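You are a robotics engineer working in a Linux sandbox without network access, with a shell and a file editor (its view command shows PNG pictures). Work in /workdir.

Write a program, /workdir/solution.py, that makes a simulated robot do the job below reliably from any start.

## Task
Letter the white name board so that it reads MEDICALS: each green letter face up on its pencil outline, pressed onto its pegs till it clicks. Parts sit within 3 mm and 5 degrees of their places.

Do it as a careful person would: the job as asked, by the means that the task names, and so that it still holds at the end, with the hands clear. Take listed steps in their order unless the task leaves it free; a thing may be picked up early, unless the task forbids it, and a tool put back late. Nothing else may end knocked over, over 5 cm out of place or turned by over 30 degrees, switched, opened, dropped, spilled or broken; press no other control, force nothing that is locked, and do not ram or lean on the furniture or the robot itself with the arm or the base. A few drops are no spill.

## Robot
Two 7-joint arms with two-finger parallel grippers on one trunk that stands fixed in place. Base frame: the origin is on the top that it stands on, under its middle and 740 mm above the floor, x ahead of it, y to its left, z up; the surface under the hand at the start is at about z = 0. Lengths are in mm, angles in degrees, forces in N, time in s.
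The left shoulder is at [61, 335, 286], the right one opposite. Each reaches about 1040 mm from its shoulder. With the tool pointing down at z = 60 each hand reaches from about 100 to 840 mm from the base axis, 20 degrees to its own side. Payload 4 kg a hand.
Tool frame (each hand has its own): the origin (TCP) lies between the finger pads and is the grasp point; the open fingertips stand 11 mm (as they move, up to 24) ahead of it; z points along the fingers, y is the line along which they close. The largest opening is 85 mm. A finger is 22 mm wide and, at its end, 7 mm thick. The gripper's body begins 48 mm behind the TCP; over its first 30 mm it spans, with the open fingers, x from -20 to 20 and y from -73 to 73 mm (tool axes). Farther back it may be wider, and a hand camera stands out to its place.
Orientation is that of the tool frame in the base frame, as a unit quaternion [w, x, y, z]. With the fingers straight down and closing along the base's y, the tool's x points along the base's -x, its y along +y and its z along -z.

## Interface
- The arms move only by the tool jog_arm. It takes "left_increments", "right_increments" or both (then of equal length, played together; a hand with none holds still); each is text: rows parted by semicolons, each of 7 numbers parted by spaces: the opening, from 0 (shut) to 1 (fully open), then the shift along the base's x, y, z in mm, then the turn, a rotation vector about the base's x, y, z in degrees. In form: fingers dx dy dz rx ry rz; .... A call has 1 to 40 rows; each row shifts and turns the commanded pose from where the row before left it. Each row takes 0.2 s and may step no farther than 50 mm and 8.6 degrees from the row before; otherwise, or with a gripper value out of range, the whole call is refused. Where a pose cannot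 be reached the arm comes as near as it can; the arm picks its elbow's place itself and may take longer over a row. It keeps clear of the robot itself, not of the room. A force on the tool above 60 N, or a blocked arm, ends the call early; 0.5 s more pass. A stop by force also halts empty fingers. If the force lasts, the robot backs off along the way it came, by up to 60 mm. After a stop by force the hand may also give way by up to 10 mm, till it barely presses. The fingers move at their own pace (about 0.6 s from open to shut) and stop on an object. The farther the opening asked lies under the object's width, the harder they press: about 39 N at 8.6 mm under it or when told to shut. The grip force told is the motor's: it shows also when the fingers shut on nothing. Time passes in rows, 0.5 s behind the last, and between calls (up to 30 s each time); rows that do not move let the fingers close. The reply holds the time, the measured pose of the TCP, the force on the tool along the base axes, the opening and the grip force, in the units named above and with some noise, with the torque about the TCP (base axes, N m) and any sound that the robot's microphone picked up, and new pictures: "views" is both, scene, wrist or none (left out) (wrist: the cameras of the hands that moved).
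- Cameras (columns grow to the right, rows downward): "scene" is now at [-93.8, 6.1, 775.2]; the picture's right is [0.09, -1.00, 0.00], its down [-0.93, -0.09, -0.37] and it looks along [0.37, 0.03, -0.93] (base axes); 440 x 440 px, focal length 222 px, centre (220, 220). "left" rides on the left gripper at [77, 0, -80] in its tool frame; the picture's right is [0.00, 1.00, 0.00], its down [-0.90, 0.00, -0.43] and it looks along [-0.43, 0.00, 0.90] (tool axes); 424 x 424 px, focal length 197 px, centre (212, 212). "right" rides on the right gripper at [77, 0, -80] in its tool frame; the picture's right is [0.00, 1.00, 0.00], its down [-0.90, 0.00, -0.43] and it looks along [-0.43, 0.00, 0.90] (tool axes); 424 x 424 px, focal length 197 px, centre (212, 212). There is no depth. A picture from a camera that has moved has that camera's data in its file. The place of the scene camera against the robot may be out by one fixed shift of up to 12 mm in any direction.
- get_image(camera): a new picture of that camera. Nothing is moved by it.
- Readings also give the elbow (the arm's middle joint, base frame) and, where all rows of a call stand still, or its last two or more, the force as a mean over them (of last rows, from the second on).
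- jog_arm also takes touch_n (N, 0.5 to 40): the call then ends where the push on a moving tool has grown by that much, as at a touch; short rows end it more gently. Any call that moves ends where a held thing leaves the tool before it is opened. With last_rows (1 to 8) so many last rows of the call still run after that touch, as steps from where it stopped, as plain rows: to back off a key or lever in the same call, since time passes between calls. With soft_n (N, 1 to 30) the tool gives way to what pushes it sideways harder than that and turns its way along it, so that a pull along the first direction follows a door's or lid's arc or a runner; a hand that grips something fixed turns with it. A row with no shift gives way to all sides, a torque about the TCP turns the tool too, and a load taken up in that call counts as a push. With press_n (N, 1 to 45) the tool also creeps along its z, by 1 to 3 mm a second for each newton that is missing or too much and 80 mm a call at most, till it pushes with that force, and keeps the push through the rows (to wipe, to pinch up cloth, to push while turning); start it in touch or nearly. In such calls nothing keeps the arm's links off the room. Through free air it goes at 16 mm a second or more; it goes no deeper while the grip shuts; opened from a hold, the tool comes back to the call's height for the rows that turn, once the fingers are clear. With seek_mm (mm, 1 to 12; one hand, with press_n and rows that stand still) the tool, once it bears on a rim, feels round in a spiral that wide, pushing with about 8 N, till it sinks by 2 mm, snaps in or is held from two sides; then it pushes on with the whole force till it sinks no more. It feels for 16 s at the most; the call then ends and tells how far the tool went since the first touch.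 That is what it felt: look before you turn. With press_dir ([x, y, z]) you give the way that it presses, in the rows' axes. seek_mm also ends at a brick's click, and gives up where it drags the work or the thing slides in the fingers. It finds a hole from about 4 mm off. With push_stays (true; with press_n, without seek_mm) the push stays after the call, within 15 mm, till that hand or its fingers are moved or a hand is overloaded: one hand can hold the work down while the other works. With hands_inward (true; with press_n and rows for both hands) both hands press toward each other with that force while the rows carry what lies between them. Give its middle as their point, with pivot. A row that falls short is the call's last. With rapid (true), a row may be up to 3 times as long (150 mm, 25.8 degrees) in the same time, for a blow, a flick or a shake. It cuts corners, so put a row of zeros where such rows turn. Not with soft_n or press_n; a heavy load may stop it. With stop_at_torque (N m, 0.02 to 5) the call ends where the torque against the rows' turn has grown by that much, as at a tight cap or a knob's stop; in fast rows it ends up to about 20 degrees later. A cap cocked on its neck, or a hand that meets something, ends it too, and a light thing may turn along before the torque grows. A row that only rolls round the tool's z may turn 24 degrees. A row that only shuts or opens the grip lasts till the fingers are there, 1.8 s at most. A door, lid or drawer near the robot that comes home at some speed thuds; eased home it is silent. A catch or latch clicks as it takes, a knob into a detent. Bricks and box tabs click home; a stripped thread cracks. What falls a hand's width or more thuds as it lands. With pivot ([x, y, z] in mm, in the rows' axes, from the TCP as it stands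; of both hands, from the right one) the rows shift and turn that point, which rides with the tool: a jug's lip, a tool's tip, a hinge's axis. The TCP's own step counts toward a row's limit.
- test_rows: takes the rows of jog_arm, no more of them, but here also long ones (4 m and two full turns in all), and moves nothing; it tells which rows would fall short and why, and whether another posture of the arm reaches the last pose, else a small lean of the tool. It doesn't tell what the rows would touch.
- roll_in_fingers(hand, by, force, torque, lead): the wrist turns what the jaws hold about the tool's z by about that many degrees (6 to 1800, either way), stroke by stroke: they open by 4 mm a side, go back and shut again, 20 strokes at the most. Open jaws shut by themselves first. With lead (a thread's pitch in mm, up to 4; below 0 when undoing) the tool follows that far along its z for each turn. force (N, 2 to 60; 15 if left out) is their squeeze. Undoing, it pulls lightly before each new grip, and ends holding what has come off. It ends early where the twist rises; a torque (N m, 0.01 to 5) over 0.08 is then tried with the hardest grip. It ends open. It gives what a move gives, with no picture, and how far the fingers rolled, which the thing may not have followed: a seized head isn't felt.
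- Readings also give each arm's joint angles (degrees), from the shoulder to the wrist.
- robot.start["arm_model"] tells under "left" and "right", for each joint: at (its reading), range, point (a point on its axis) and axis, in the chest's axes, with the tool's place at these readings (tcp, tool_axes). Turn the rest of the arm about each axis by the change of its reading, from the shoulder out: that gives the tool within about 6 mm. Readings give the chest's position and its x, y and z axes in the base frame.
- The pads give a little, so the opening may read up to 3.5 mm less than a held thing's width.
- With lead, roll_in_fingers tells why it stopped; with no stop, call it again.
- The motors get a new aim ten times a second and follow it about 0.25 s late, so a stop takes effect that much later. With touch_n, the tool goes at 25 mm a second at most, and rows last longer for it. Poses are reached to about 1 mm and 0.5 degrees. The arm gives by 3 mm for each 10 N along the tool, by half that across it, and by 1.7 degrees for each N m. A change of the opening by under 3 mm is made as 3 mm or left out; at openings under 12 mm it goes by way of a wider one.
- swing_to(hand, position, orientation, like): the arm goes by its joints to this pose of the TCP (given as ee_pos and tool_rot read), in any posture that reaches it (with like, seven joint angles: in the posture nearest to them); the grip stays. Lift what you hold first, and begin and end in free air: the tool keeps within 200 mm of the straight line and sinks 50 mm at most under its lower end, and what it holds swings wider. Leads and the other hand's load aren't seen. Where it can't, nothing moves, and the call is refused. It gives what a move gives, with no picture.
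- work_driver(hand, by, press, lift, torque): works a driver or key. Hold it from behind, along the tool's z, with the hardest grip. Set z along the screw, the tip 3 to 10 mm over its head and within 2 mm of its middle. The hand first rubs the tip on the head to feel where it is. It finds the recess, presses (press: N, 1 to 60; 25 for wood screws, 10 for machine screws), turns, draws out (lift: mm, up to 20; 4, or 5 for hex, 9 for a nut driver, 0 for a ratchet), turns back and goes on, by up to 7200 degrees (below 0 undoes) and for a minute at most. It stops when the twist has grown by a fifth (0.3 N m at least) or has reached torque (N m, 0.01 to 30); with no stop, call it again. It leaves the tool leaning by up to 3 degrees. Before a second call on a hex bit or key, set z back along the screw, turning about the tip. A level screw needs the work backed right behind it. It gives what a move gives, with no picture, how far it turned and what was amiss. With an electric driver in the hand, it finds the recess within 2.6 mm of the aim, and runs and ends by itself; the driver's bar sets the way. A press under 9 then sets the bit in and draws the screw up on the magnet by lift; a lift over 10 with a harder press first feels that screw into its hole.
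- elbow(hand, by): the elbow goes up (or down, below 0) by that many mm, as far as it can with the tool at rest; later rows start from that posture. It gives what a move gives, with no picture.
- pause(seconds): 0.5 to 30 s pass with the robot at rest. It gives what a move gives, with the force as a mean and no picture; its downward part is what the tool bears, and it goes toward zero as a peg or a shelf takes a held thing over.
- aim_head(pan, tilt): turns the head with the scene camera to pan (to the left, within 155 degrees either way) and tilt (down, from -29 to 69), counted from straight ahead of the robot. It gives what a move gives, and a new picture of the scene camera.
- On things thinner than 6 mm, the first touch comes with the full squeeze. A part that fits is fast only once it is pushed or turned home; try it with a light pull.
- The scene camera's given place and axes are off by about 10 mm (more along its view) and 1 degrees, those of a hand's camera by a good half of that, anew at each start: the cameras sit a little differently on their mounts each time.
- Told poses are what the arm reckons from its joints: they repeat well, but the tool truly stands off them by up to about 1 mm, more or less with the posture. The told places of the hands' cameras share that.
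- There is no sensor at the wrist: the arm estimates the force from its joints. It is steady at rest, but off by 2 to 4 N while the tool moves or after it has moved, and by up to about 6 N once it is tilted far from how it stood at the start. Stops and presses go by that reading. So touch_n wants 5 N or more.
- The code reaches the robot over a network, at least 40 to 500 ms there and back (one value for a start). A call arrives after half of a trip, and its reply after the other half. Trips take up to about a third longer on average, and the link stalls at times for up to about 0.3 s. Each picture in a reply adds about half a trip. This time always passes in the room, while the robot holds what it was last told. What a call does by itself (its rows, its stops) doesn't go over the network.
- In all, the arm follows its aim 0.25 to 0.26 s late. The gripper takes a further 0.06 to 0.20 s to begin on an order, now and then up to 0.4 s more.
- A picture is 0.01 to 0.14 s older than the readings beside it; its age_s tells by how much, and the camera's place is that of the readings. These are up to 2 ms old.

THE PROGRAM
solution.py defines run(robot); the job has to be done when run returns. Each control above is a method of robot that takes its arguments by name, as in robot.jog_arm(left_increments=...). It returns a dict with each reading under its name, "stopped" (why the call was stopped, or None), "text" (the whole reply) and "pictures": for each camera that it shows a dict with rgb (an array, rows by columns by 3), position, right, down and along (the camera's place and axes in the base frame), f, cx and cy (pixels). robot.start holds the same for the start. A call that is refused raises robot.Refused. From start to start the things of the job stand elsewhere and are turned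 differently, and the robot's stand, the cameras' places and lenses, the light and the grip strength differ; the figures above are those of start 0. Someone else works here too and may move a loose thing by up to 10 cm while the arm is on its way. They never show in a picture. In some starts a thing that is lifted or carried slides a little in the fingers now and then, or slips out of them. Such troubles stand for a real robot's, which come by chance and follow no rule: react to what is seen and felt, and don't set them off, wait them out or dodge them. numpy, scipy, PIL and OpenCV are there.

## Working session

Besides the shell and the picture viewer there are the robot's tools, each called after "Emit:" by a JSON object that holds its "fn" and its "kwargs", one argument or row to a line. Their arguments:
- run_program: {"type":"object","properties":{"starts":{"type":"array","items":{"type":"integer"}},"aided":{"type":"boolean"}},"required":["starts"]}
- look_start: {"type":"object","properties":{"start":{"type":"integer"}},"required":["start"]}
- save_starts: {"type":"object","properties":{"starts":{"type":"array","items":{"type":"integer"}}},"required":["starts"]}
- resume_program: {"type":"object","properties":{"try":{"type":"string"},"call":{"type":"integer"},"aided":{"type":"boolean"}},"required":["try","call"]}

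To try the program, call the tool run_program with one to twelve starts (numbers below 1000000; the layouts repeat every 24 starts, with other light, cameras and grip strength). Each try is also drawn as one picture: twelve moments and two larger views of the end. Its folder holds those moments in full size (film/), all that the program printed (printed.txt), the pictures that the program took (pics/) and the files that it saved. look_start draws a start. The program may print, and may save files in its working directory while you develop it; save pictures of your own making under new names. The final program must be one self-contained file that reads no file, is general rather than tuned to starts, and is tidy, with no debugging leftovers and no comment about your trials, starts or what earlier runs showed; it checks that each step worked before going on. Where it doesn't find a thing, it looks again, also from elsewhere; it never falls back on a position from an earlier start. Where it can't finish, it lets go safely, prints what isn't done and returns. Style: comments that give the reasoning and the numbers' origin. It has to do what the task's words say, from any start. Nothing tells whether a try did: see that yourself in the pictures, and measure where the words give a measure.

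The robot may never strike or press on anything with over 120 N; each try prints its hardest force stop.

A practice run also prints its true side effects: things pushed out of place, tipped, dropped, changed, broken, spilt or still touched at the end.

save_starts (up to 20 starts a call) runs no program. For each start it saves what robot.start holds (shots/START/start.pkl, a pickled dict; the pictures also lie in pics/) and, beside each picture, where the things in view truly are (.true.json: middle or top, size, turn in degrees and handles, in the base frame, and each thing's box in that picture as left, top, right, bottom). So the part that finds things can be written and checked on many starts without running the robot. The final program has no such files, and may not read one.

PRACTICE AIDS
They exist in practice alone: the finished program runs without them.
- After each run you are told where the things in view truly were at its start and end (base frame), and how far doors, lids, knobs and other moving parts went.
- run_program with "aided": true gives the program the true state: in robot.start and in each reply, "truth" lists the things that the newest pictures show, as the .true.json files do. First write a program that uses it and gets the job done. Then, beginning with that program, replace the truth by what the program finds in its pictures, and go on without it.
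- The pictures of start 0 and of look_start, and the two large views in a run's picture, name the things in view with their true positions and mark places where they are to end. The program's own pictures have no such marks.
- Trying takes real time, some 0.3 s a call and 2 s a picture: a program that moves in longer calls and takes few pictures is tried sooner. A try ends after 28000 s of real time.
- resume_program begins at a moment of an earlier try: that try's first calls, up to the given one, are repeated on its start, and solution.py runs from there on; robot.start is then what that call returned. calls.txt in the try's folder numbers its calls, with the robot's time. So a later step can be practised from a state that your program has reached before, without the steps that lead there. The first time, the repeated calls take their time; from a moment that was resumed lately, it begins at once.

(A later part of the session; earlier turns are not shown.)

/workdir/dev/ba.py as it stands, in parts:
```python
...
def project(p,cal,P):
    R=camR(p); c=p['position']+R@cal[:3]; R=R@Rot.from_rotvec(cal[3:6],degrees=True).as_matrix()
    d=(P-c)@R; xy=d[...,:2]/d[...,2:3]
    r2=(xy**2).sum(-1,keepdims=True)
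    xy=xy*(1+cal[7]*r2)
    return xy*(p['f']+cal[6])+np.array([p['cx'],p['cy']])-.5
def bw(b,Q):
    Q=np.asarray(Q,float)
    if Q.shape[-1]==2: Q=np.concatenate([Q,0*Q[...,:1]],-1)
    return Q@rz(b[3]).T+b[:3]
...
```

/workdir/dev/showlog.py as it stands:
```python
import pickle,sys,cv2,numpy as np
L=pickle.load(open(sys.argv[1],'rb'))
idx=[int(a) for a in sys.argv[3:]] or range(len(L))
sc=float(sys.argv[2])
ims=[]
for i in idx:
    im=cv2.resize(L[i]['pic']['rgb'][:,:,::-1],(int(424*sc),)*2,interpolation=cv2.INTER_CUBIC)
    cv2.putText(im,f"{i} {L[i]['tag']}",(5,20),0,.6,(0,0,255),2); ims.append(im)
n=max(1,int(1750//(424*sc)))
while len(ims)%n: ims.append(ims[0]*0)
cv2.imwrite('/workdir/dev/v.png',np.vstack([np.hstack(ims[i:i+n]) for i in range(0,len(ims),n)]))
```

```bash
cd /workdir; sed -e 's/stopped in row/STOP/; s/the force on the tool changed.*got//' runs/006_start0/printed.txt | cut -c1-230 | grep -v '^   \[168' | head -112; python3 dev/showlog.py runs/006_start0/log.pkl 0.68 0 1 2 3 4 7 8 9 10 12 14 15 16 17 18 20 22 23 24 25 26 28 30 31
```

```text
swing left [ -1.   8.   0.  68.  -0. 104.   1.] [1.0, 7.4, 2.4, 68.5, -0.3, 104.1, 1.3] None 7.8
swing right [ -1.   8.   0.  68.  -0. 104.   1.] [-3.0, 7.7, -2.8, 68.3, 0.6, 104.1, 0.3] None 15.1
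swing right [21. 37. -0. 85.  0. 58. 94.] [19.6, 37.6, -2.8, 84.7, 2.2, 58.0, 91.9] None 20.5
move right [ 545.2 -140.2   83. ] err [-0.1  0.2  0.1] [ 0.35 -0.09  0.  ] None [20.1, 42.2, -1.6, 88.6, 1.0, 49.1, 93.0] [-4.6, -0.2, -0.7] 67.9 t 21.8
move right [ 545.2 -140.2   23. ] err [0.1 0.1 0.2] [-0.1   0.06  0.  ] None [20.4, 48.0, -1.5, 90.3, 2.0, 41.8, 92.1] [-3.7, -0.4, 0.5] 67.9 t 23.7
move right [ 545.2 -140.2   23. ] err [ 0.2 -0.   0.8] [-0.1   0.06  0.  ] None [20.3, 48.0, -1.6, 90.3, 1.9, 41.8, 92.1] [-4.0, -0.3, 1.9] 0.0 t 25.1
31.8
move right [ 545.2 -140.2   83. ] err [ 0.   0.2 -0.5] [-0.16 -0.04  0.  ] None [19.9, 42.3, -2.3, 88.5, 2.3, 49.3, 91.9] [-4.0, 0.3, 1.8] 0.0 t 26.6
move right [420.9 -69.6  83. ] err [-0.2 -0.3 -0.1] [ 0.09 -0.07 -0.04] None [35.7, 34.8, 0.1, 104.7, -0.2, 40.4, 73.6] [-2.6, -0.2, 2.1] 0.0 t 28.1
move right [296.6   1.1  83. ] err [-1.3 -0.4 -0.1] [ 0.02 -0.16  0.07] None [55.5, 31.3, 1.5, 112.3, -1.2, 36.3, 49.8] [-1.5, 0.3, 0.6] 0.0 t 29.5
move right [172.4  71.7  83. ] err [ 1.2  0.5 -0.2] [ 0.09 -0.08  0.13] None [77.4, 32.3, 4.7, 110.1, -4.1, 37.6, 26.9] [-2.6, -0.5, 1.6] 0.0 t 31.0
elbow [113.9, -111.0, 641.1] [ 74.  37.   0. 112.  -0.  31.  23.]
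move right [172.4  71.7  54. ] err [ 0.3 -0.3 -0.2] [0.16 0.01 0.13] None [76.9, 35.7, 4.0, 111.5, -4.4, 32.9, 27.1] [-2.1, -1.0, 2.2] 0.0 t 32.4
move right [172.4  71.7  39. ] err [-0.1 -0.2  2.8] [ 0.09 -0.08 -0.35] STOP 15 (right hand):  [76.8, 37.2, 3.8, 111.9, -4.6, 31.0, 26.7] [-3.4, -1.3, 3.3] 0.0 t 36.3
["STOP 15 (right hand): "]
   [172.3, 71.6, 41.7] [-3.53, -1.6, 5.35] [0.14, -0.34, 0.24] 0.0 []
   [172.3, 71.6, 41.7] [-3.72, -2.22, 7.76] [0.1, -0.36, 0.22] 0.0 []
   [172.3, 71.6, 41.7] [-3.89, -2.83, 10.15] [0.07, -0.36, 0.25] 0.0 []
   [172.3, 71.6, 41.7] [-4.1, -3.4, 12.43] [0.07, -0.36, 0.22] 0.0 []
   [172.3, 71.6, 41.7] [-4.29, -4.03, 14.65] [0.06, -0.36, 0.25] 0.0 []
   [172.3, 71.6, 41.7] [-4.48, -4.62, 16.92] [0.04, -0.35, 0.24] 0.0 []
   [172.3, 71.6, 41.7] [-4.58, -5.15, 19.19] [0.0, -0.34, 0.23] 0.0 []
   [172.3, 71.6, 41.7] [-4.72, -5.75, 21.44] [-0.01, -0.36, 0.26] 0.0 []
   [172.3, 71.6, 41.7] [-4.88, -6.35, 23.64] [-0.01, -0.36, 0.23] 0.0 []
   [172.3, 71.6, 41.7] [-5.05, -6.97, 25.9] [-0.04, -0.34, 0.23] 0.0 []
   [172.3, 71.6, 41.7] [-5.19, -7.53, 28.08] [-0.08, -0.35, 0.23] 0.0 []
   [172.3, 71.6, 41.7] [-5.34, -8.08, 30.37] [-0.07, -0.32, 0.24] 0.0 []
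   [172.3, 71.6, 41.7] [-5.45, -8.69, 32.6] [-0.1, -0.33, 0.24] 0.0 []
   [172.3, 71.6, 41.7] [-5.61, -9.25, 34.83] [-0.11, -0.33, 0.23] 0.0 []
move right [172.3  71.6  41.7] err [ 0.1  0.  -0.1] [ 0.09 -0.08 -0.16] None [76.7, 37.2, 3.7, 111.9, -4.3, 30.9, 26.4] [-3.9, -1.5, 0.9] 67.9 t 55.0
move right [172.3  71.6 101.7] err [ -0.2  -0.2 -13.9] [-0.1   0.4   0.32] None [76.4, 31.8, 3.5, 109.7, -3.4, 38.8, 26.2] [-2.4, 0.1, 1.7] 67.9 t 56.3
[{'name': 'letter e', 'centre': [500.0, -116.0, 8.0], 'size': [38.0, 54.0, 16.0], 'yaw': -69.0, 'tilt': 0, 'foot_top_z': [0.0, 16.0]}] [172.62157985  69.73523596  13.        ]
move right [172.3  71.6 151.7] err [ 0.1 -0.3  0.5] [ 0.09 -0.08 -0.16] None [77.0, 25.0, 3.8, 105.8, -2.0, 49.1, 24.2] [-4.0, -0.3, -1.3] 67.9 t 57.4
swing right [  11.   14.   -0.  126.    0.   40. -131.] [12.2, 13.9, 2.0, 126.2, -1.0, 39.7, -129.5] None 65.9
move right [ 358.2 -272.8   83. ] err [-0.1 -0.1 -0.7] [-0.35 -0.07  0.1 ] None [12.9, 22.9, 2.5, 130.7, -1.4, 26.5, -129.3] [-2.0, -2.0, 2.5] 67.9 t 67.2
move right [ 358.2 -272.8   23. ] err [-0.4 -0.4  0.4] [0.2  0.11 0.1 ] None [11.3, 33.0, 1.2, 133.3, -3.4, 13.8, -127.0] [-3.3, -0.4, 2.2] 67.9 t 68.9
move right [ 358.2 -272.8   23. ] err [ 0.6 -0.1  0.9] [ 0.1   0.06 -0.41] None [11.4, 33.0, 1.3, 133.2, -3.6, 13.9, -127.2] [-4.1, 0.8, 4.9] 53.5 t 70.8
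38.7
move right [ 358.2 -272.8   83. ] err [-0.4  0.3 -0.4] [-0.31  0.08  0.1 ] None [11.7, 22.8, 0.9, 130.6, -0.1, 26.6, -130.7] [-5.0, -0.5, -0.1] 53.5 t 72.3
move right [ 301.9 -204.    83. ] err [-0.   0.3 -0.3] [0.   0.   0.28] None [13.3, 21.7, -17.5, 135.4, 15.6, 24.5, -91.3] [-2.4, -2.9, 0.3] 53.5 t 74.9
move right [ 245.6 -135.1   83. ] err [ 1.   1.1 -0.4] [-0.09 -0.14 -0.18] None [17.5, 25.2, -36.9, 135.4, 33.4, 28.0, -57.4] [-2.8, -2.1, 0.9] 53.5 t 77.5
move right [189.3 -66.2  83. ] err [-0.3 -0.1 -0.5] [-0.25  0.07 -0.19] None [23.0, 35.2, -56.4, 130.8, 49.1, 39.4, -19.0] [-3.1, -1.1, 1.9] 53.5 t 80.0
elbow [281.9, -245.0, 633.1] [ 64.  29.  -0. 135.   0.  16.  33.]
move right [189.3 -66.2  54. ] err [ 0.4 -0.9 -0.2] [-0.25  0.07  0.29] None [27.8, 38.1, -49.7, 132.6, 56.3, 34.5, -24.6] [-4.2, 0.1, 2.1] 53.5 t 81.4
move right [189.3 -66.2  39. ] err [0.4 0.5 6. ] [0.24 0.1  0.29] STOP 12 (right hand):  [29.3, 38.9, -47.4, 133.1, 59.0, 32.4, -26.7] [-4.4, 0.7, 3.3] 53.5 t 84.5
["STOP 12 (right hand): "]
   [189.7, -65.7, 44.9] [-4.0, 0.58, 5.89] [-0.19, -0.5, 0.21] 53.5 []
   [189.7, -65.7, 44.8] [-3.92, 0.26, 9.53] [-0.21, -0.45, 0.21] 53.5 []
   [189.8, -65.7, 44.7] [-3.36, -0.23, 12.87] [-0.24, -0.29, 0.22] 53.5 []
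   [189.9, -65.8, 44.6] [-2.18, -0.95, 16.15] [-0.24, -0.07, 0.25] 53.5 []
   [189.9, -65.8, 44.5] [-1.51, -1.4, 18.79] [-0.2, 0.06, 0.25] 53.5 []
   [189.9, -65.7, 44.6] [-1.09, -1.71, 21.94] [-0.24, 0.12, 0.27] 53.5 []
   [189.9, -65.7, 44.6] [-1.04, -1.7, 22.22] [-0.22, 0.14, 0.26] 53.5 []
   [190.0, -65.7, 44.5] [-0.27, -2.2, 25.35] [-0.24, 0.27, 0.28] 53.5 []
   [190.0, -65.7, 44.4] [0.08, -2.45, 28.75] [-0.29, 0.37, 0.3] 53.5 []
   [190.1, -65.6, 44.3] [0.66, -2.8, 32.04] [-0.34, 0.45, 0.31] 53.5 []
   [190.1, -65.6, 44.2] [1.07, -3.0, 35.65] [-0.37, 0.53, 0.35] 53.5 []
move right [190.1 -65.6  44.2] err [-0.1  0.1  0.3] [0. 0. 0.] None [27.8, 39.8, -48.3, 132.3, 57.1, 33.0, -24.1] [-4.2, -0.9, 1.9] 68.4 t 99.8
move right [190.1 -65.6 104.2] err [ -0.9  -0.5 -10.1] [ 0.24 -1.28 -0.09] None [21.3, 33.3, -57.9, 130.3, 46.0, 40.0, -15.6] [-3.9, -0.6, -1.1] 68.4 t 101.1
[{'name': 'letter c', 'centre': [189.0, -62.0, 26.0], 'size': [43.0, 54.0, 16.0], 'yaw': -83.0, 'tilt': 0, 'foot_top_z': [18.0, 34.0]}] [189.01300654 -63.76222143  13.        ]
move right [190.1 -65.6 154.2] err [0.2 0.2 0.1] [ 0.26 -0.23 -0.09] None [9.8, 28.6, -70.8, 124.6, 34.1, 50.7, -4.4] [-2.9, -1.5, 2.0] 68.4 t 102.2
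swing right [ 13.  24.  -0. 110.   0.  46. 137.] [10.8, 23.9, -2.2, 110.2, 1.2, 46.1, 136.3] None 110.0
move right [ 445.2 -243.5   83. ] err [-0.2 -0.5  0.2] [ 0.08 -0.14 -0.02] None [11.9, 30.3, -0.7, 114.4, 0.7, 35.2, 136.9] [-3.9, 0.6, 1.3] 68.4 t 111.3
move right [ 445.2 -243.5   23. ] err [-0.4 -0.2  0.1] [ 0.08 -0.14 -0.02] None [11.7, 38.1, -1.1, 116.6, 1.6, 25.2, 135.9] [-1.5, -2.1, 0.6] 68.4 t 113.2
move right [ 445.2 -243.5   23. ] err [0.2 0.3 0.7] [ 0.06  0.22 -0.02] None [11.5, 38.2, -1.3, 116.2, 1.6, 25.8, 136.0] [-2.8, -1.1, 4.3] 54.0 t 115.1
39.0
move right [ 445.2 -243.5   83. ] err [-0.3  0.   0. ] [ 0.03  0.11 -0.02] None [12.0, 30.4, -0.6, 114.2, 0.5, 35.5, 137.0] [-5.1, -1.5, 0.5] 54.0 t 116.5
move right [ 361.6 -198.3   83. ] err [-0.7  0.4 -0.7] [-0.39 -0.33  0.13] None [27.1, 24.9, 4.1, 126.5, -2.6, 28.7, 111.4] [-2.4, -2.5, -1.1] 54.0 t 117.8
move right [ 278.  -153.1   83. ] err [ 0.3 -0.2  0.6] [ 0.47  0.1  -0.01] None [46.3, 20.8, 10.0, 134.9, -9.3, 24.7, 86.2] [-3.5, -0.3, -0.1] 54.0 t 118.9
move right [ 194.4 -107.9   83. ] err [ 0.1 -0.3 -0.6] [-0.4  -0.11 -0.11] None [71.2, 19.6, 15.4, 138.5, -12.3, 23.3, 51.6] [-2.3, -2.2, 1.4] 54.0 t 120.1
elbow [111.1, -197.2, 682.0] [ 59.  28.   0. 141.  -0.  12.  38.]
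move right [ 194.4 -107.9   54. ] err [ 0.7 -0.2  0.2] [0.16 0.01 0.13] None [66.0, 24.9, 10.0, 140.3, -16.3, 15.6, 55.9] [-2.5, 0.3, 1.7] 54.0 t 121.5
move right [ 194.4 -107.9   39. ] err [0.8 0.4 9.6] [0.16 0.01 0.13] STOP 10 (right hand):  [65.2, 26.1, 9.0, 140.4, -16.8, 14.2, 56.2] [-2.3, -0.1, 2.9] 54.0 t 124.1
["STOP 10 (right hand): "]
   [195.2, -107.4, 48.6] [-2.69, -0.09, 5.06] [0.0, -0.26, 0.26] 54.0 []
   [195.2, -107.4, 48.6] [-3.0, -0.33, 8.19] [-0.01, -0.29, 0.26] 54.0 []
   [195.2, -107.4, 48.6] [-3.27, -0.6, 11.28] [-0.06, -0.3, 0.26] 54.0 []
   [195.2, -107.3, 48.5] [-3.57, -0.78, 14.2] [-0.09, -0.33, 0.27] 54.0 []
   [195.3, -106.8, 47.8] [-4.24, -0.63, 15.83] [-0.05, -0.41, 0.31] 54.0 []
   [195.3, -106.7, 47.5] [-3.09, 0.33, 16.45] [-0.03, -0.46, 0.32] 54.0 []
   [195.6, -106.1, 46.3] [-3.6, 0.99, 16.42] [0.04, -0.55, 0.36] 54.0 []
   [195.6, -106.0, 46.0] [-4.18, 1.79, 16.42] [0.07, -0.53, 0.36] 54.0 []
   [195.5, -105.8, 45.4] [-3.65, 1.63, 18.37] [0.08, -0.42, 0.39] 54.0 []
   [195.6, -105.7, 45.2] [-3.4, 0.82, 22.58] [0.07, -0.32, 0.43] 54.0 []
   [195.6, -105.7, 45.1] [-3.33, 0.51, 25.28] [0.06, -0.23, 0.48] 54.0 []
   [195.6, -105.7, 45.1] [-3.29, 0.53, 25.57] [0.06, -0.19, 0.48] 54.0 []
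   [195.7, -105.6, 45.0] [-3.19, 0.24, 28.49] [0.04, -0.13, 0.49] 54.0 []
   [195.7, -105.6, 44.9] [-3.13, -0.05, 31.34] [0.02, -0.03, 0.52] 54.0 []
move right [ 195.7 -105.6   44.9] err [-0.1 -0.2  0.1] [-0.17  0.15  0.  ] None [63.6, 27.0, 7.4, 140.1, -16.9, 13.7, 56.9] [-3.8, -0.5, 2.2] 68.9 t 142.4
move right [ 195.7 -105.6  104.9] err [ -0.4  -2.2 -10.4] [-0.06 -0.41 -0.49] None [70.4, 17.2, 15.0, 137.9, -10.7, 25.6, 50.4] [-3.1, 0.3, 0.2] 68.9 t 143.8
[{'name': 'letter a', 'centre': [195.0, -116.0, 31.0], 'size': [50.0, 54.0, 16.0], 'yaw': -84.0, 'tilt': 11, 'foot_top_z': [18.0, 44.0]}] [ 195.53301641 -116.86344054   13.        ]
move right [ 195.7 -105.6  154.9] err [ 0.  -0.6  0. ] [ 0.25 -0.06 -0.16] None [73.1, 7.3, 17.2, 132.3, -4.4, 40.5, 44.5] [-2.9, -1.4, 2.2] 68.9 t 144.8
swing right [ 32.  23.   0. 112.  -0.  45. -67.] [32.4, 23.1, 0.2, 111.5, 0.1, 45.6, -67.0] None 151.2
move right [ 387.3 -122.7   83. ] err [-0.2 -0.3 -0.2] [ 0.18 -0.18 -0.17] None [32.4, 29.6, 0.4, 115.9, -0.5, 34.2, -66.9] [-4.2, -0.4, 0.6] 68.9 t 152.5
move right [ 387.3 -122.7   23. ] err [-1.   0.2  0.1] [ 0.18 -0.18 -0.17] None [32.6, 37.6, 0.5, 118.2, -0.9, 24.1, -66.6] [-3.7, -1.4, 2.0] 68.9 t 154.2
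move right [ 387.3 -122.7   23. ] err [0.9 0.1 0.3] [ 0.    0.   -0.17] None [32.5, 37.7, 0.5, 117.6, -0.9, 24.7, -66.4] [-3.9, -1.8, 0.1] 54.0 t 156.1
38.4
move right [ 387.3 -122.7   83. ] err [0.1 0.1 0.2] [ 0.11 -0.03  0.34] None [32.7, 29.7, 0.8, 115.7, -0.8, 34.6, -66.0] [-2.6, -0.1, 0.6] 54.0 t 157.6
move right [314.1 -45.3  83. ] err [-0.9  0.4 -0.3] [-0.33 -0.14 -0.05] None [41.1, 30.0, -10.1, 116.3, 9.5, 34.7, -48.8] [-0.5, -1.7, 1.9] 54.0 t 159.4
move right [240.9  32.1  83. ] err [1.4 0.3 0.8] [-0.26  0.   -0.13] None [47.9, 33.5, -21.7, 111.4, 19.1, 38.8, -28.4] [-3.7, -2.1, -0.7] 54.0 t 161.2
move right [167.7 109.4  83. ] err [-0.6 -0.7 -0.4] [-0.01  0.16 -0.19] None [54.1, 40.7, -33.8, 102.3, 30.0, 46.3, -5.9] [-2.1, 0.2, -0.3] 54.0 t 162.9
elbow [225.0, -113.9, 607.1] [ 76.  40.  -0. 105.   0.  35.  21.]
move right [167.7 109.4  54. ] err [ 0.4 -0.5  0.6] [-0.01  0.16  0.29] None [55.4, 43.4, -31.7, 103.4, 32.3, 42.4, -7.2] [-3.8, 0.7, 0.4] 54.0 t 164.3
move right [167.7 109.4  39. ] err [ 0.7 -0.5  9.4] [-0.01  0.16  0.29] STOP 11 (right hand):  [55.7, 44.0, -31.2, 103.6, 32.7, 41.6, -7.5] [-4.4, -0.8, 1.0] 54.0 t 167.0
["STOP 11 (right hand): "]
move right [168.5 110.   48.1] err [0.1 0.  0. ] [0. 0. 0.] None [56.1, 44.2, -30.9, 103.3, 32.7, 41.9, -7.6] [-3.7, -1.6, 0.2] 67.9 t 185.4
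move right [168.5 110.  108.1] err [  0.   -1.1 -13.4] [ 0.49  0.03 -0.48] None [53.7, 39.4, -34.2, 101.9, 28.9, 47.5, -4.9] [-4.2, -1.3, 1.8] 67.9 t 186.8
[{'name': 'letter m', 'centre': [166.0, 129.0, 30.0], 'size': [52.0, 54.0, 16.0], 'yaw': -83.0, 'tilt': 8, 'foot_top_z': [18.0, 42.0]}] [165.55315793 127.30291276  13.        ]
move right [168.5 110.  158.1] err [-0.9  0.6 -0.5] [ 0.09 -0.08  0.  ] None [51.7, 34.3, -37.7, 97.0, 24.3, 57.3, -0.7] [-3.4, -0.1, -0.7] 67.9 t 187.8
```

View /workdir/dev/v.png

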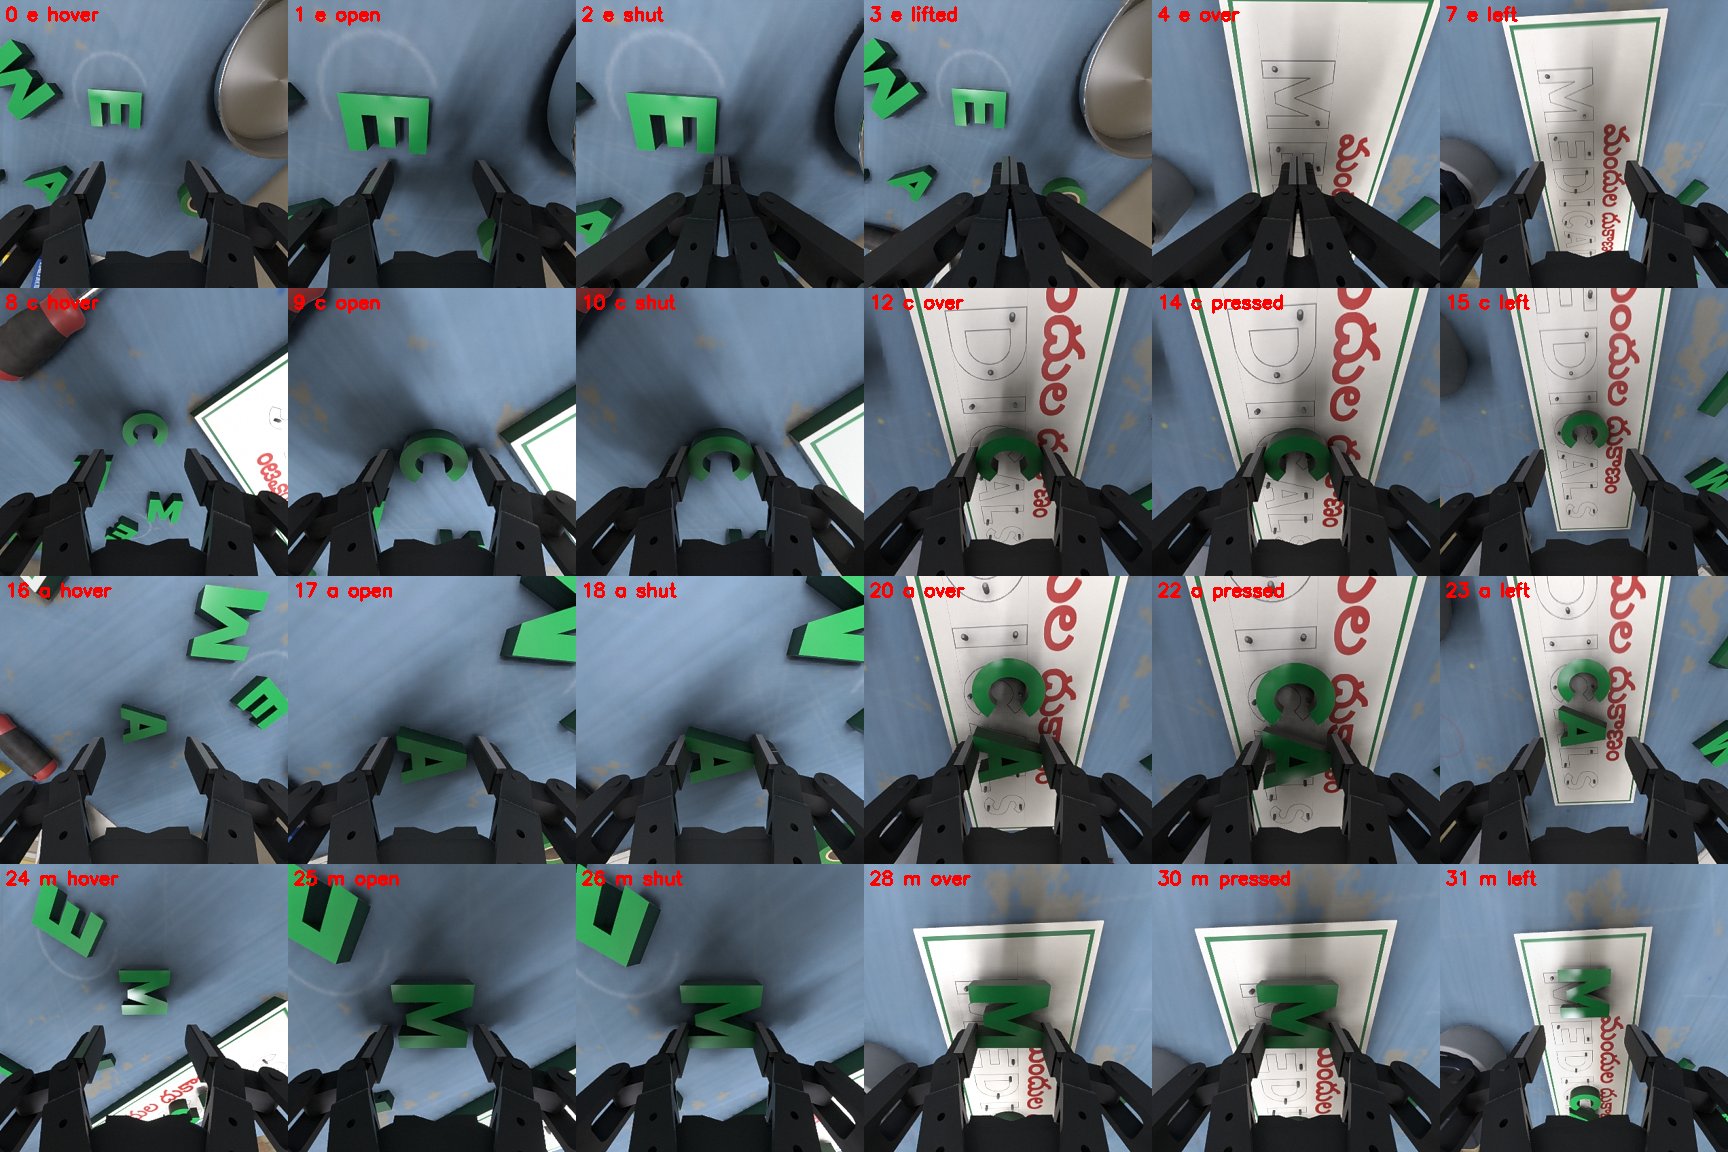

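```bash
cd /workdir; python3 - <<'E'
import pickle,cv2,numpy as np
L=pickle.load(open('runs/006_start0/log.pkl','rb'))
ims=[]
for i in [10,12,18,20,26,28]:
    im=L[i]['pic']['rgb'][160:320,132:292,::-1]
    im=(255*(im/255.)**.6).astype('u1')
    ims.append(cv2.resize(im,None,fx=3.4,fy=3.4,interpolation=cv2.INTER_CUBIC))
cv2.imwrite('dev/v.png',np.vstack([np.hstack(ims[0::2]),np.hstack(ims[1::2])]))
im=L[28]['pic']['rgb']; print(im[170:200,215].tolist())
im=L[20]['pic']['rgb']; print(im[222:252,215].tolist())
E
```

```text
[[55, 56, 51], [74, 79, 71], [75, 80, 71], [72, 78, 69], [72, 79, 70], [72, 77, 69], [72, 77, 68], [70, 79, 67], [62, 84, 64], [38, 81, 48], [19, 81, 39], [16, 85, 40], [15, 84, 40], [14, 83, 38], [15, 85, 39], [16, 85, 40], [14, 84, 39], [14, 83, 39], [15, 84, 38], [15, 84, 38], [15, 84, 39], [13, 83, 38], [15, 83, 39], [15, 83, 39], [14, 82, 37], [15, 83, 38], [14, 83, 38], [15, 84, 40], [16, 83, 39], [16, 83, 39]]
[[63, 61, 58], [61, 60, 57], [58, 56, 54], [53, 53, 50], [50, 49, 47], [50, 49, 47], [48, 48, 46], [47, 47, 44], [41, 40, 39], [32, 30, 29], [34, 33, 32], [42, 43, 40], [35, 39, 34], [29, 36, 29], [29, 38, 30], [28, 37, 28], [28, 37, 28], [28, 38, 28], [30, 39, 29], [30, 40, 30], [29, 39, 30], [28, 39, 29], [27, 39, 29], [28, 40, 29], [28, 40, 29], [27, 40, 29], [26, 39, 28], [23, 42, 27], [24, 50, 30], [20, 53, 28]]
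```

View /workdir/dev/v.png

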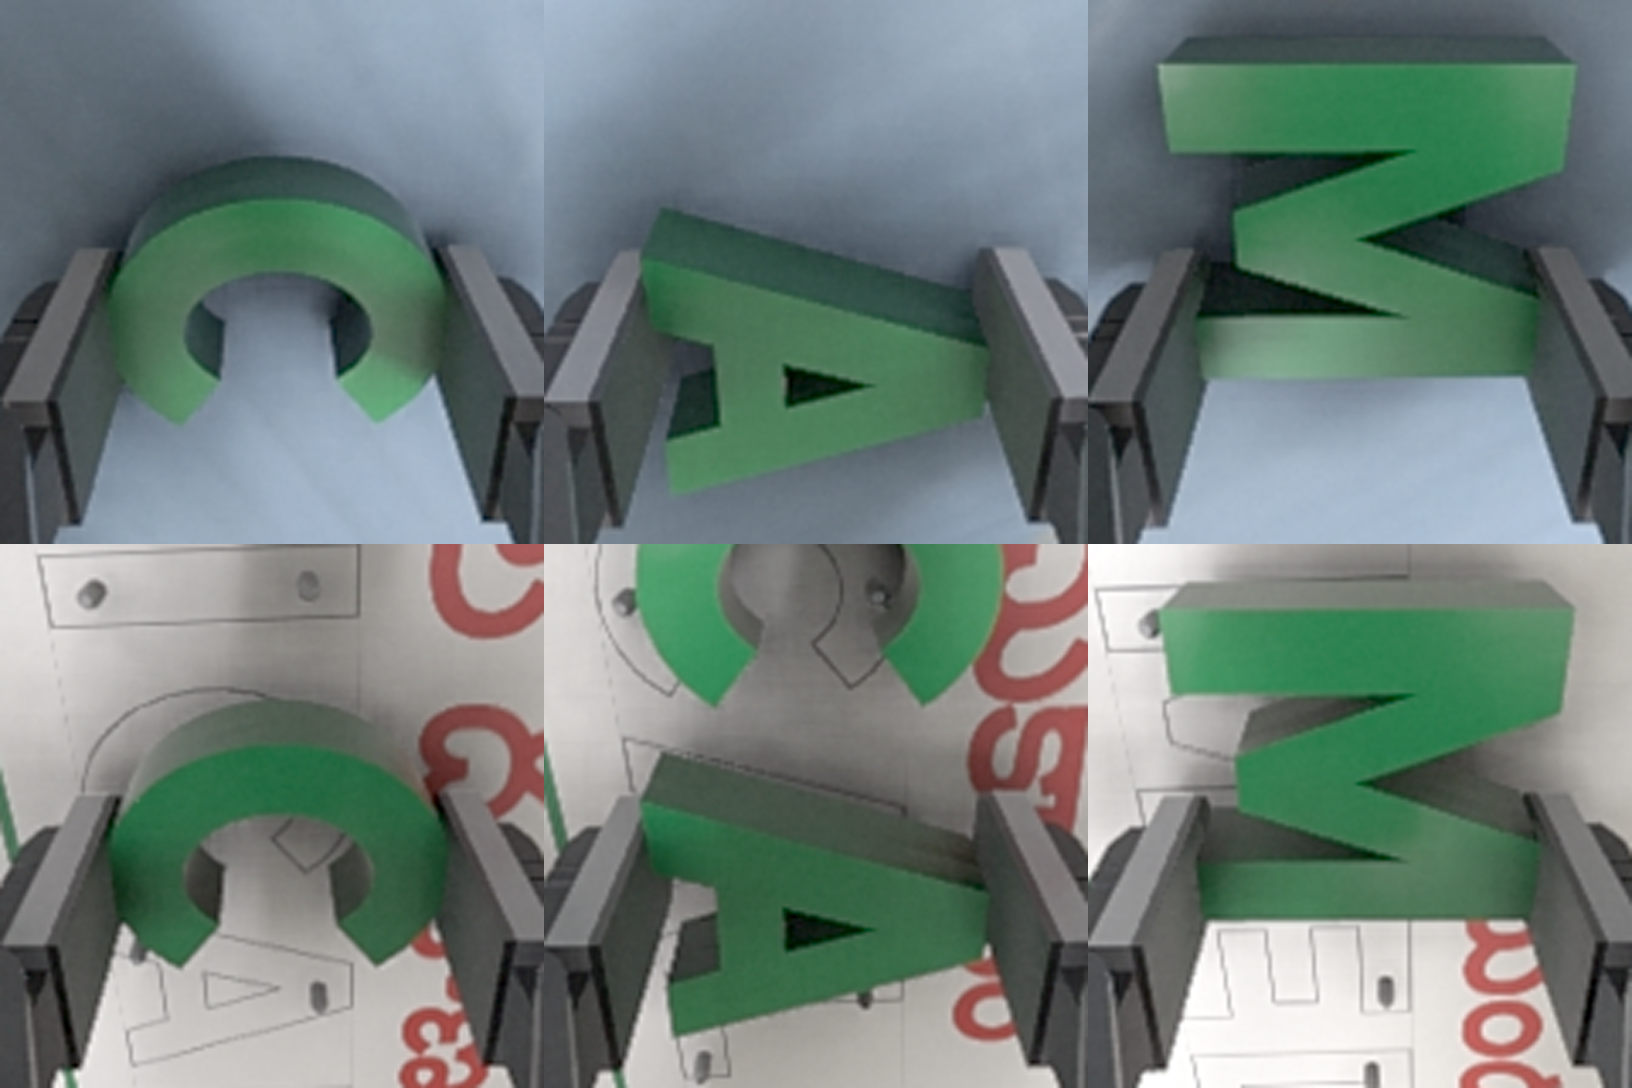

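```bash
cd /workdir/dev; cat > col.py <<'E'
import pickle,json,cv2,numpy as np
from ba import *
def T(s):
    d={}
    for c in ['scene','left','right']:
        for t in json.load(open(f'shots/{s}/pics/000_{c}.true.json'))['things']: d[t['name']]=t
    return d
ims=[]
for s in range(24):
    d=pickle.load(open(f'shots/{s}/start.pkl','rb')); t=T(s); b=t['name board']
    out=f'{s:2d}'
    for c in ('scene','left','right'):
        p=d['pictures'][c]; im=cv2.GaussianBlur(p['rgb'].astype('f4'),(0,0),1)
        R,G,B=im.transpose(2,0,1); bl=(B-R)/(B+R+10); gr=(G-(R+B)/2)/(G+10)
        def at(Q,z):
            uv=project(p,np.zeros(8),bw(np.array([*b['centre'][:2],z,b['yaw']]),Q)).round().astype(int)
            ok=(uv>0).all(1)&(uv[:,0]<424)&(uv[:,1]<(424 if c=='scene' else 240)); return uv[ok,1],uv[ok,0]
        i=at([(x,-20) for x in range(-200,200,5)],18); j=at([(x,y) for x in range(-200,200,10) for y in (-110,110,-140,140,200,-200)],0)
        m=lambda a,i,q=50: np.percentile(a[i],q) if len(i[0])>10 else np.nan
        out+=f' | brd R{m(R,i):4.0f} b{m(bl,i):5.2f} mat R{m(R,j):4.0f} b{m(bl,j,25):5.2f}{m(bl,j):5.2f} g{m(gr,j):5.2f}'
    print(out)
E
python3 col.py
```

```text
 0 | brd R 252 b-0.00 mat R 114 b 0.16 0.18 g-0.02 | brd R nan b  nan mat R 134 b 0.16 0.17 g-0.01 | brd R nan b  nan mat R 124 b 0.16 0.16 g-0.00
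 1 | brd R 170 b-0.06 mat R  70 b 0.13 0.14 g 0.03 | brd R 229 b-0.04 mat R 101 b 0.13 0.13 g 0.04 | brd R 227 b-0.06 mat R  92 b 0.13 0.13 g 0.03
 2 | brd R 221 b-0.06 mat R  95 b 0.12 0.13 g 0.03 | brd R 210 b-0.04 mat R  81 b 0.13 0.14 g 0.03 | brd R 244 b-0.03 mat R 104 b 0.12 0.12 g 0.03
 3 | brd R 218 b-0.06 mat R  82 b 0.12 0.13 g-0.00 | brd R 244 b-0.02 mat R  88 b 0.13 0.15 g 0.01 | brd R 252 b-0.11 mat R  85 b 0.04 0.07 g-0.00
 4 | brd R 191 b-0.01 mat R  72 b 0.18 0.19 g 0.00 | brd R nan b  nan mat R 107 b 0.13 0.14 g 0.01 | brd R nan b  nan mat R 102 b 0.17 0.18 g 0.01
 5 | brd R 250 b-0.07 mat R  83 b 0.06 0.07 g 0.05 | brd R nan b  nan mat R 101 b 0.12 0.13 g 0.01 | brd R 233 b-0.02 mat R  64 b 0.08 0.11 g 0.02
 6 | brd R 224 b-0.05 mat R 103 b 0.13 0.14 g 0.01 | brd R nan b  nan mat R 116 b 0.14 0.14 g 0.02 | brd R 233 b-0.01 mat R  92 b 0.15 0.16 g 0.01
 7 | brd R 223 b-0.05 mat R  87 b 0.10 0.13 g 0.04 | brd R nan b  nan mat R 120 b 0.12 0.13 g 0.03 | brd R nan b  nan mat R nan b  nan  nan g  nan
 8 | brd R 212 b-0.03 mat R  94 b 0.13 0.15 g 0.03 | brd R 254 b-0.00 mat R 160 b 0.07 0.08 g 0.02 | brd R nan b  nan mat R 125 b 0.07 0.08 g 0.03
 9 | brd R 215 b-0.05 mat R  84 b 0.12 0.14 g 0.02 | brd R nan b  nan mat R 123 b 0.15 0.16 g 0.02 | brd R nan b  nan mat R 105 b 0.15 0.16 g 0.02
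10 | brd R 244 b-0.08 mat R 112 b 0.05 0.10 g 0.00 | brd R 254 b-0.07 mat R 121 b 0.09 0.10 g 0.00 | brd R nan b  nan mat R 138 b 0.09 0.10 g 0.00
11 | brd R 207 b-0.08 mat R  85 b 0.10 0.11 g 0.01 | brd R 226 b-0.02 mat R  88 b 0.14 0.14 g 0.03 | brd R nan b  nan mat R 121 b 0.13 0.13 g 0.02
12 | brd R 223 b-0.08 mat R 103 b 0.08 0.09 g 0.02 | brd R 242 b-0.03 mat R 111 b 0.10 0.10 g 0.03 | brd R 235 b-0.05 mat R 103 b 0.10 0.10 g 0.02
13 | brd R 179 b-0.02 mat R  66 b 0.16 0.17 g 0.05 | brd R nan b  nan mat R 125 b 0.10 0.11 g 0.04 | brd R nan b  nan mat R 120 b 0.11 0.11 g 0.03
14 | brd R 251 b-0.02 mat R 121 b 0.11 0.13 g-0.02 | brd R nan b  nan mat R 139 b 0.08 0.08 g-0.00 | brd R 253 b-0.00 mat R 110 b 0.14 0.16 g-0.00
15 | brd R 254 b-0.00 mat R 143 b 0.14 0.15 g 0.01 | brd R 253 b-0.01 mat R  92 b 0.15 0.16 g 0.00 | brd R 214 b-0.05 mat R  85 b 0.12 0.12 g 0.01
16 | brd R 182 b-0.03 mat R  72 b 0.16 0.17 g 0.05 | brd R nan b  nan mat R  91 b 0.12 0.13 g 0.04 | brd R 223 b-0.06 mat R  81 b 0.10 0.11 g 0.04
17 | brd R 233 b-0.06 mat R  99 b 0.10 0.12 g-0.01 | brd R nan b  nan mat R 138 b 0.11 0.11 g 0.01 | brd R nan b  nan mat R 117 b 0.10 0.11 g 0.00
18 | brd R 220 b-0.05 mat R  90 b 0.12 0.13 g 0.02 | brd R nan b  nan mat R 134 b 0.13 0.14 g 0.03 | brd R nan b  nan mat R 103 b 0.15 0.15 g 0.01
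19 | brd R 219 b-0.04 mat R  91 b 0.13 0.14 g-0.00 | brd R nan b  nan mat R 127 b 0.15 0.16 g 0.00 | brd R nan b  nan mat R 104 b 0.17 0.17 g-0.00
20 | brd R 214 b-0.06 mat R  86 b 0.12 0.13 g-0.02 | brd R 249 b-0.00 mat R 100 b 0.17 0.18 g-0.01 | brd R 254 b 0.00 mat R 122 b 0.13 0.14 g-0.01
21 | brd R 253 b-0.03 mat R 115 b 0.13 0.13 g 0.02 | brd R 249 b-0.05 mat R 106 b 0.12 0.13 g 0.03 | brd R 228 b-0.00 mat R  94 b 0.16 0.17 g 0.03
22 | brd R 251 b-0.02 mat R 109 b 0.15 0.16 g 0.01 | brd R 254 b-0.01 mat R 109 b 0.15 0.16 g 0.01 | brd R 255 b-0.00 mat R 113 b 0.14 0.14 g 0.01
23 | brd R 228 b-0.08 mat R  93 b 0.09 0.10 g 0.02 | brd R 249 b-0.11 mat R  90 b 0.04 0.05 g 0.03 | brd R nan b  nan mat R  79 b 0.09 0.09 g 0.03
```

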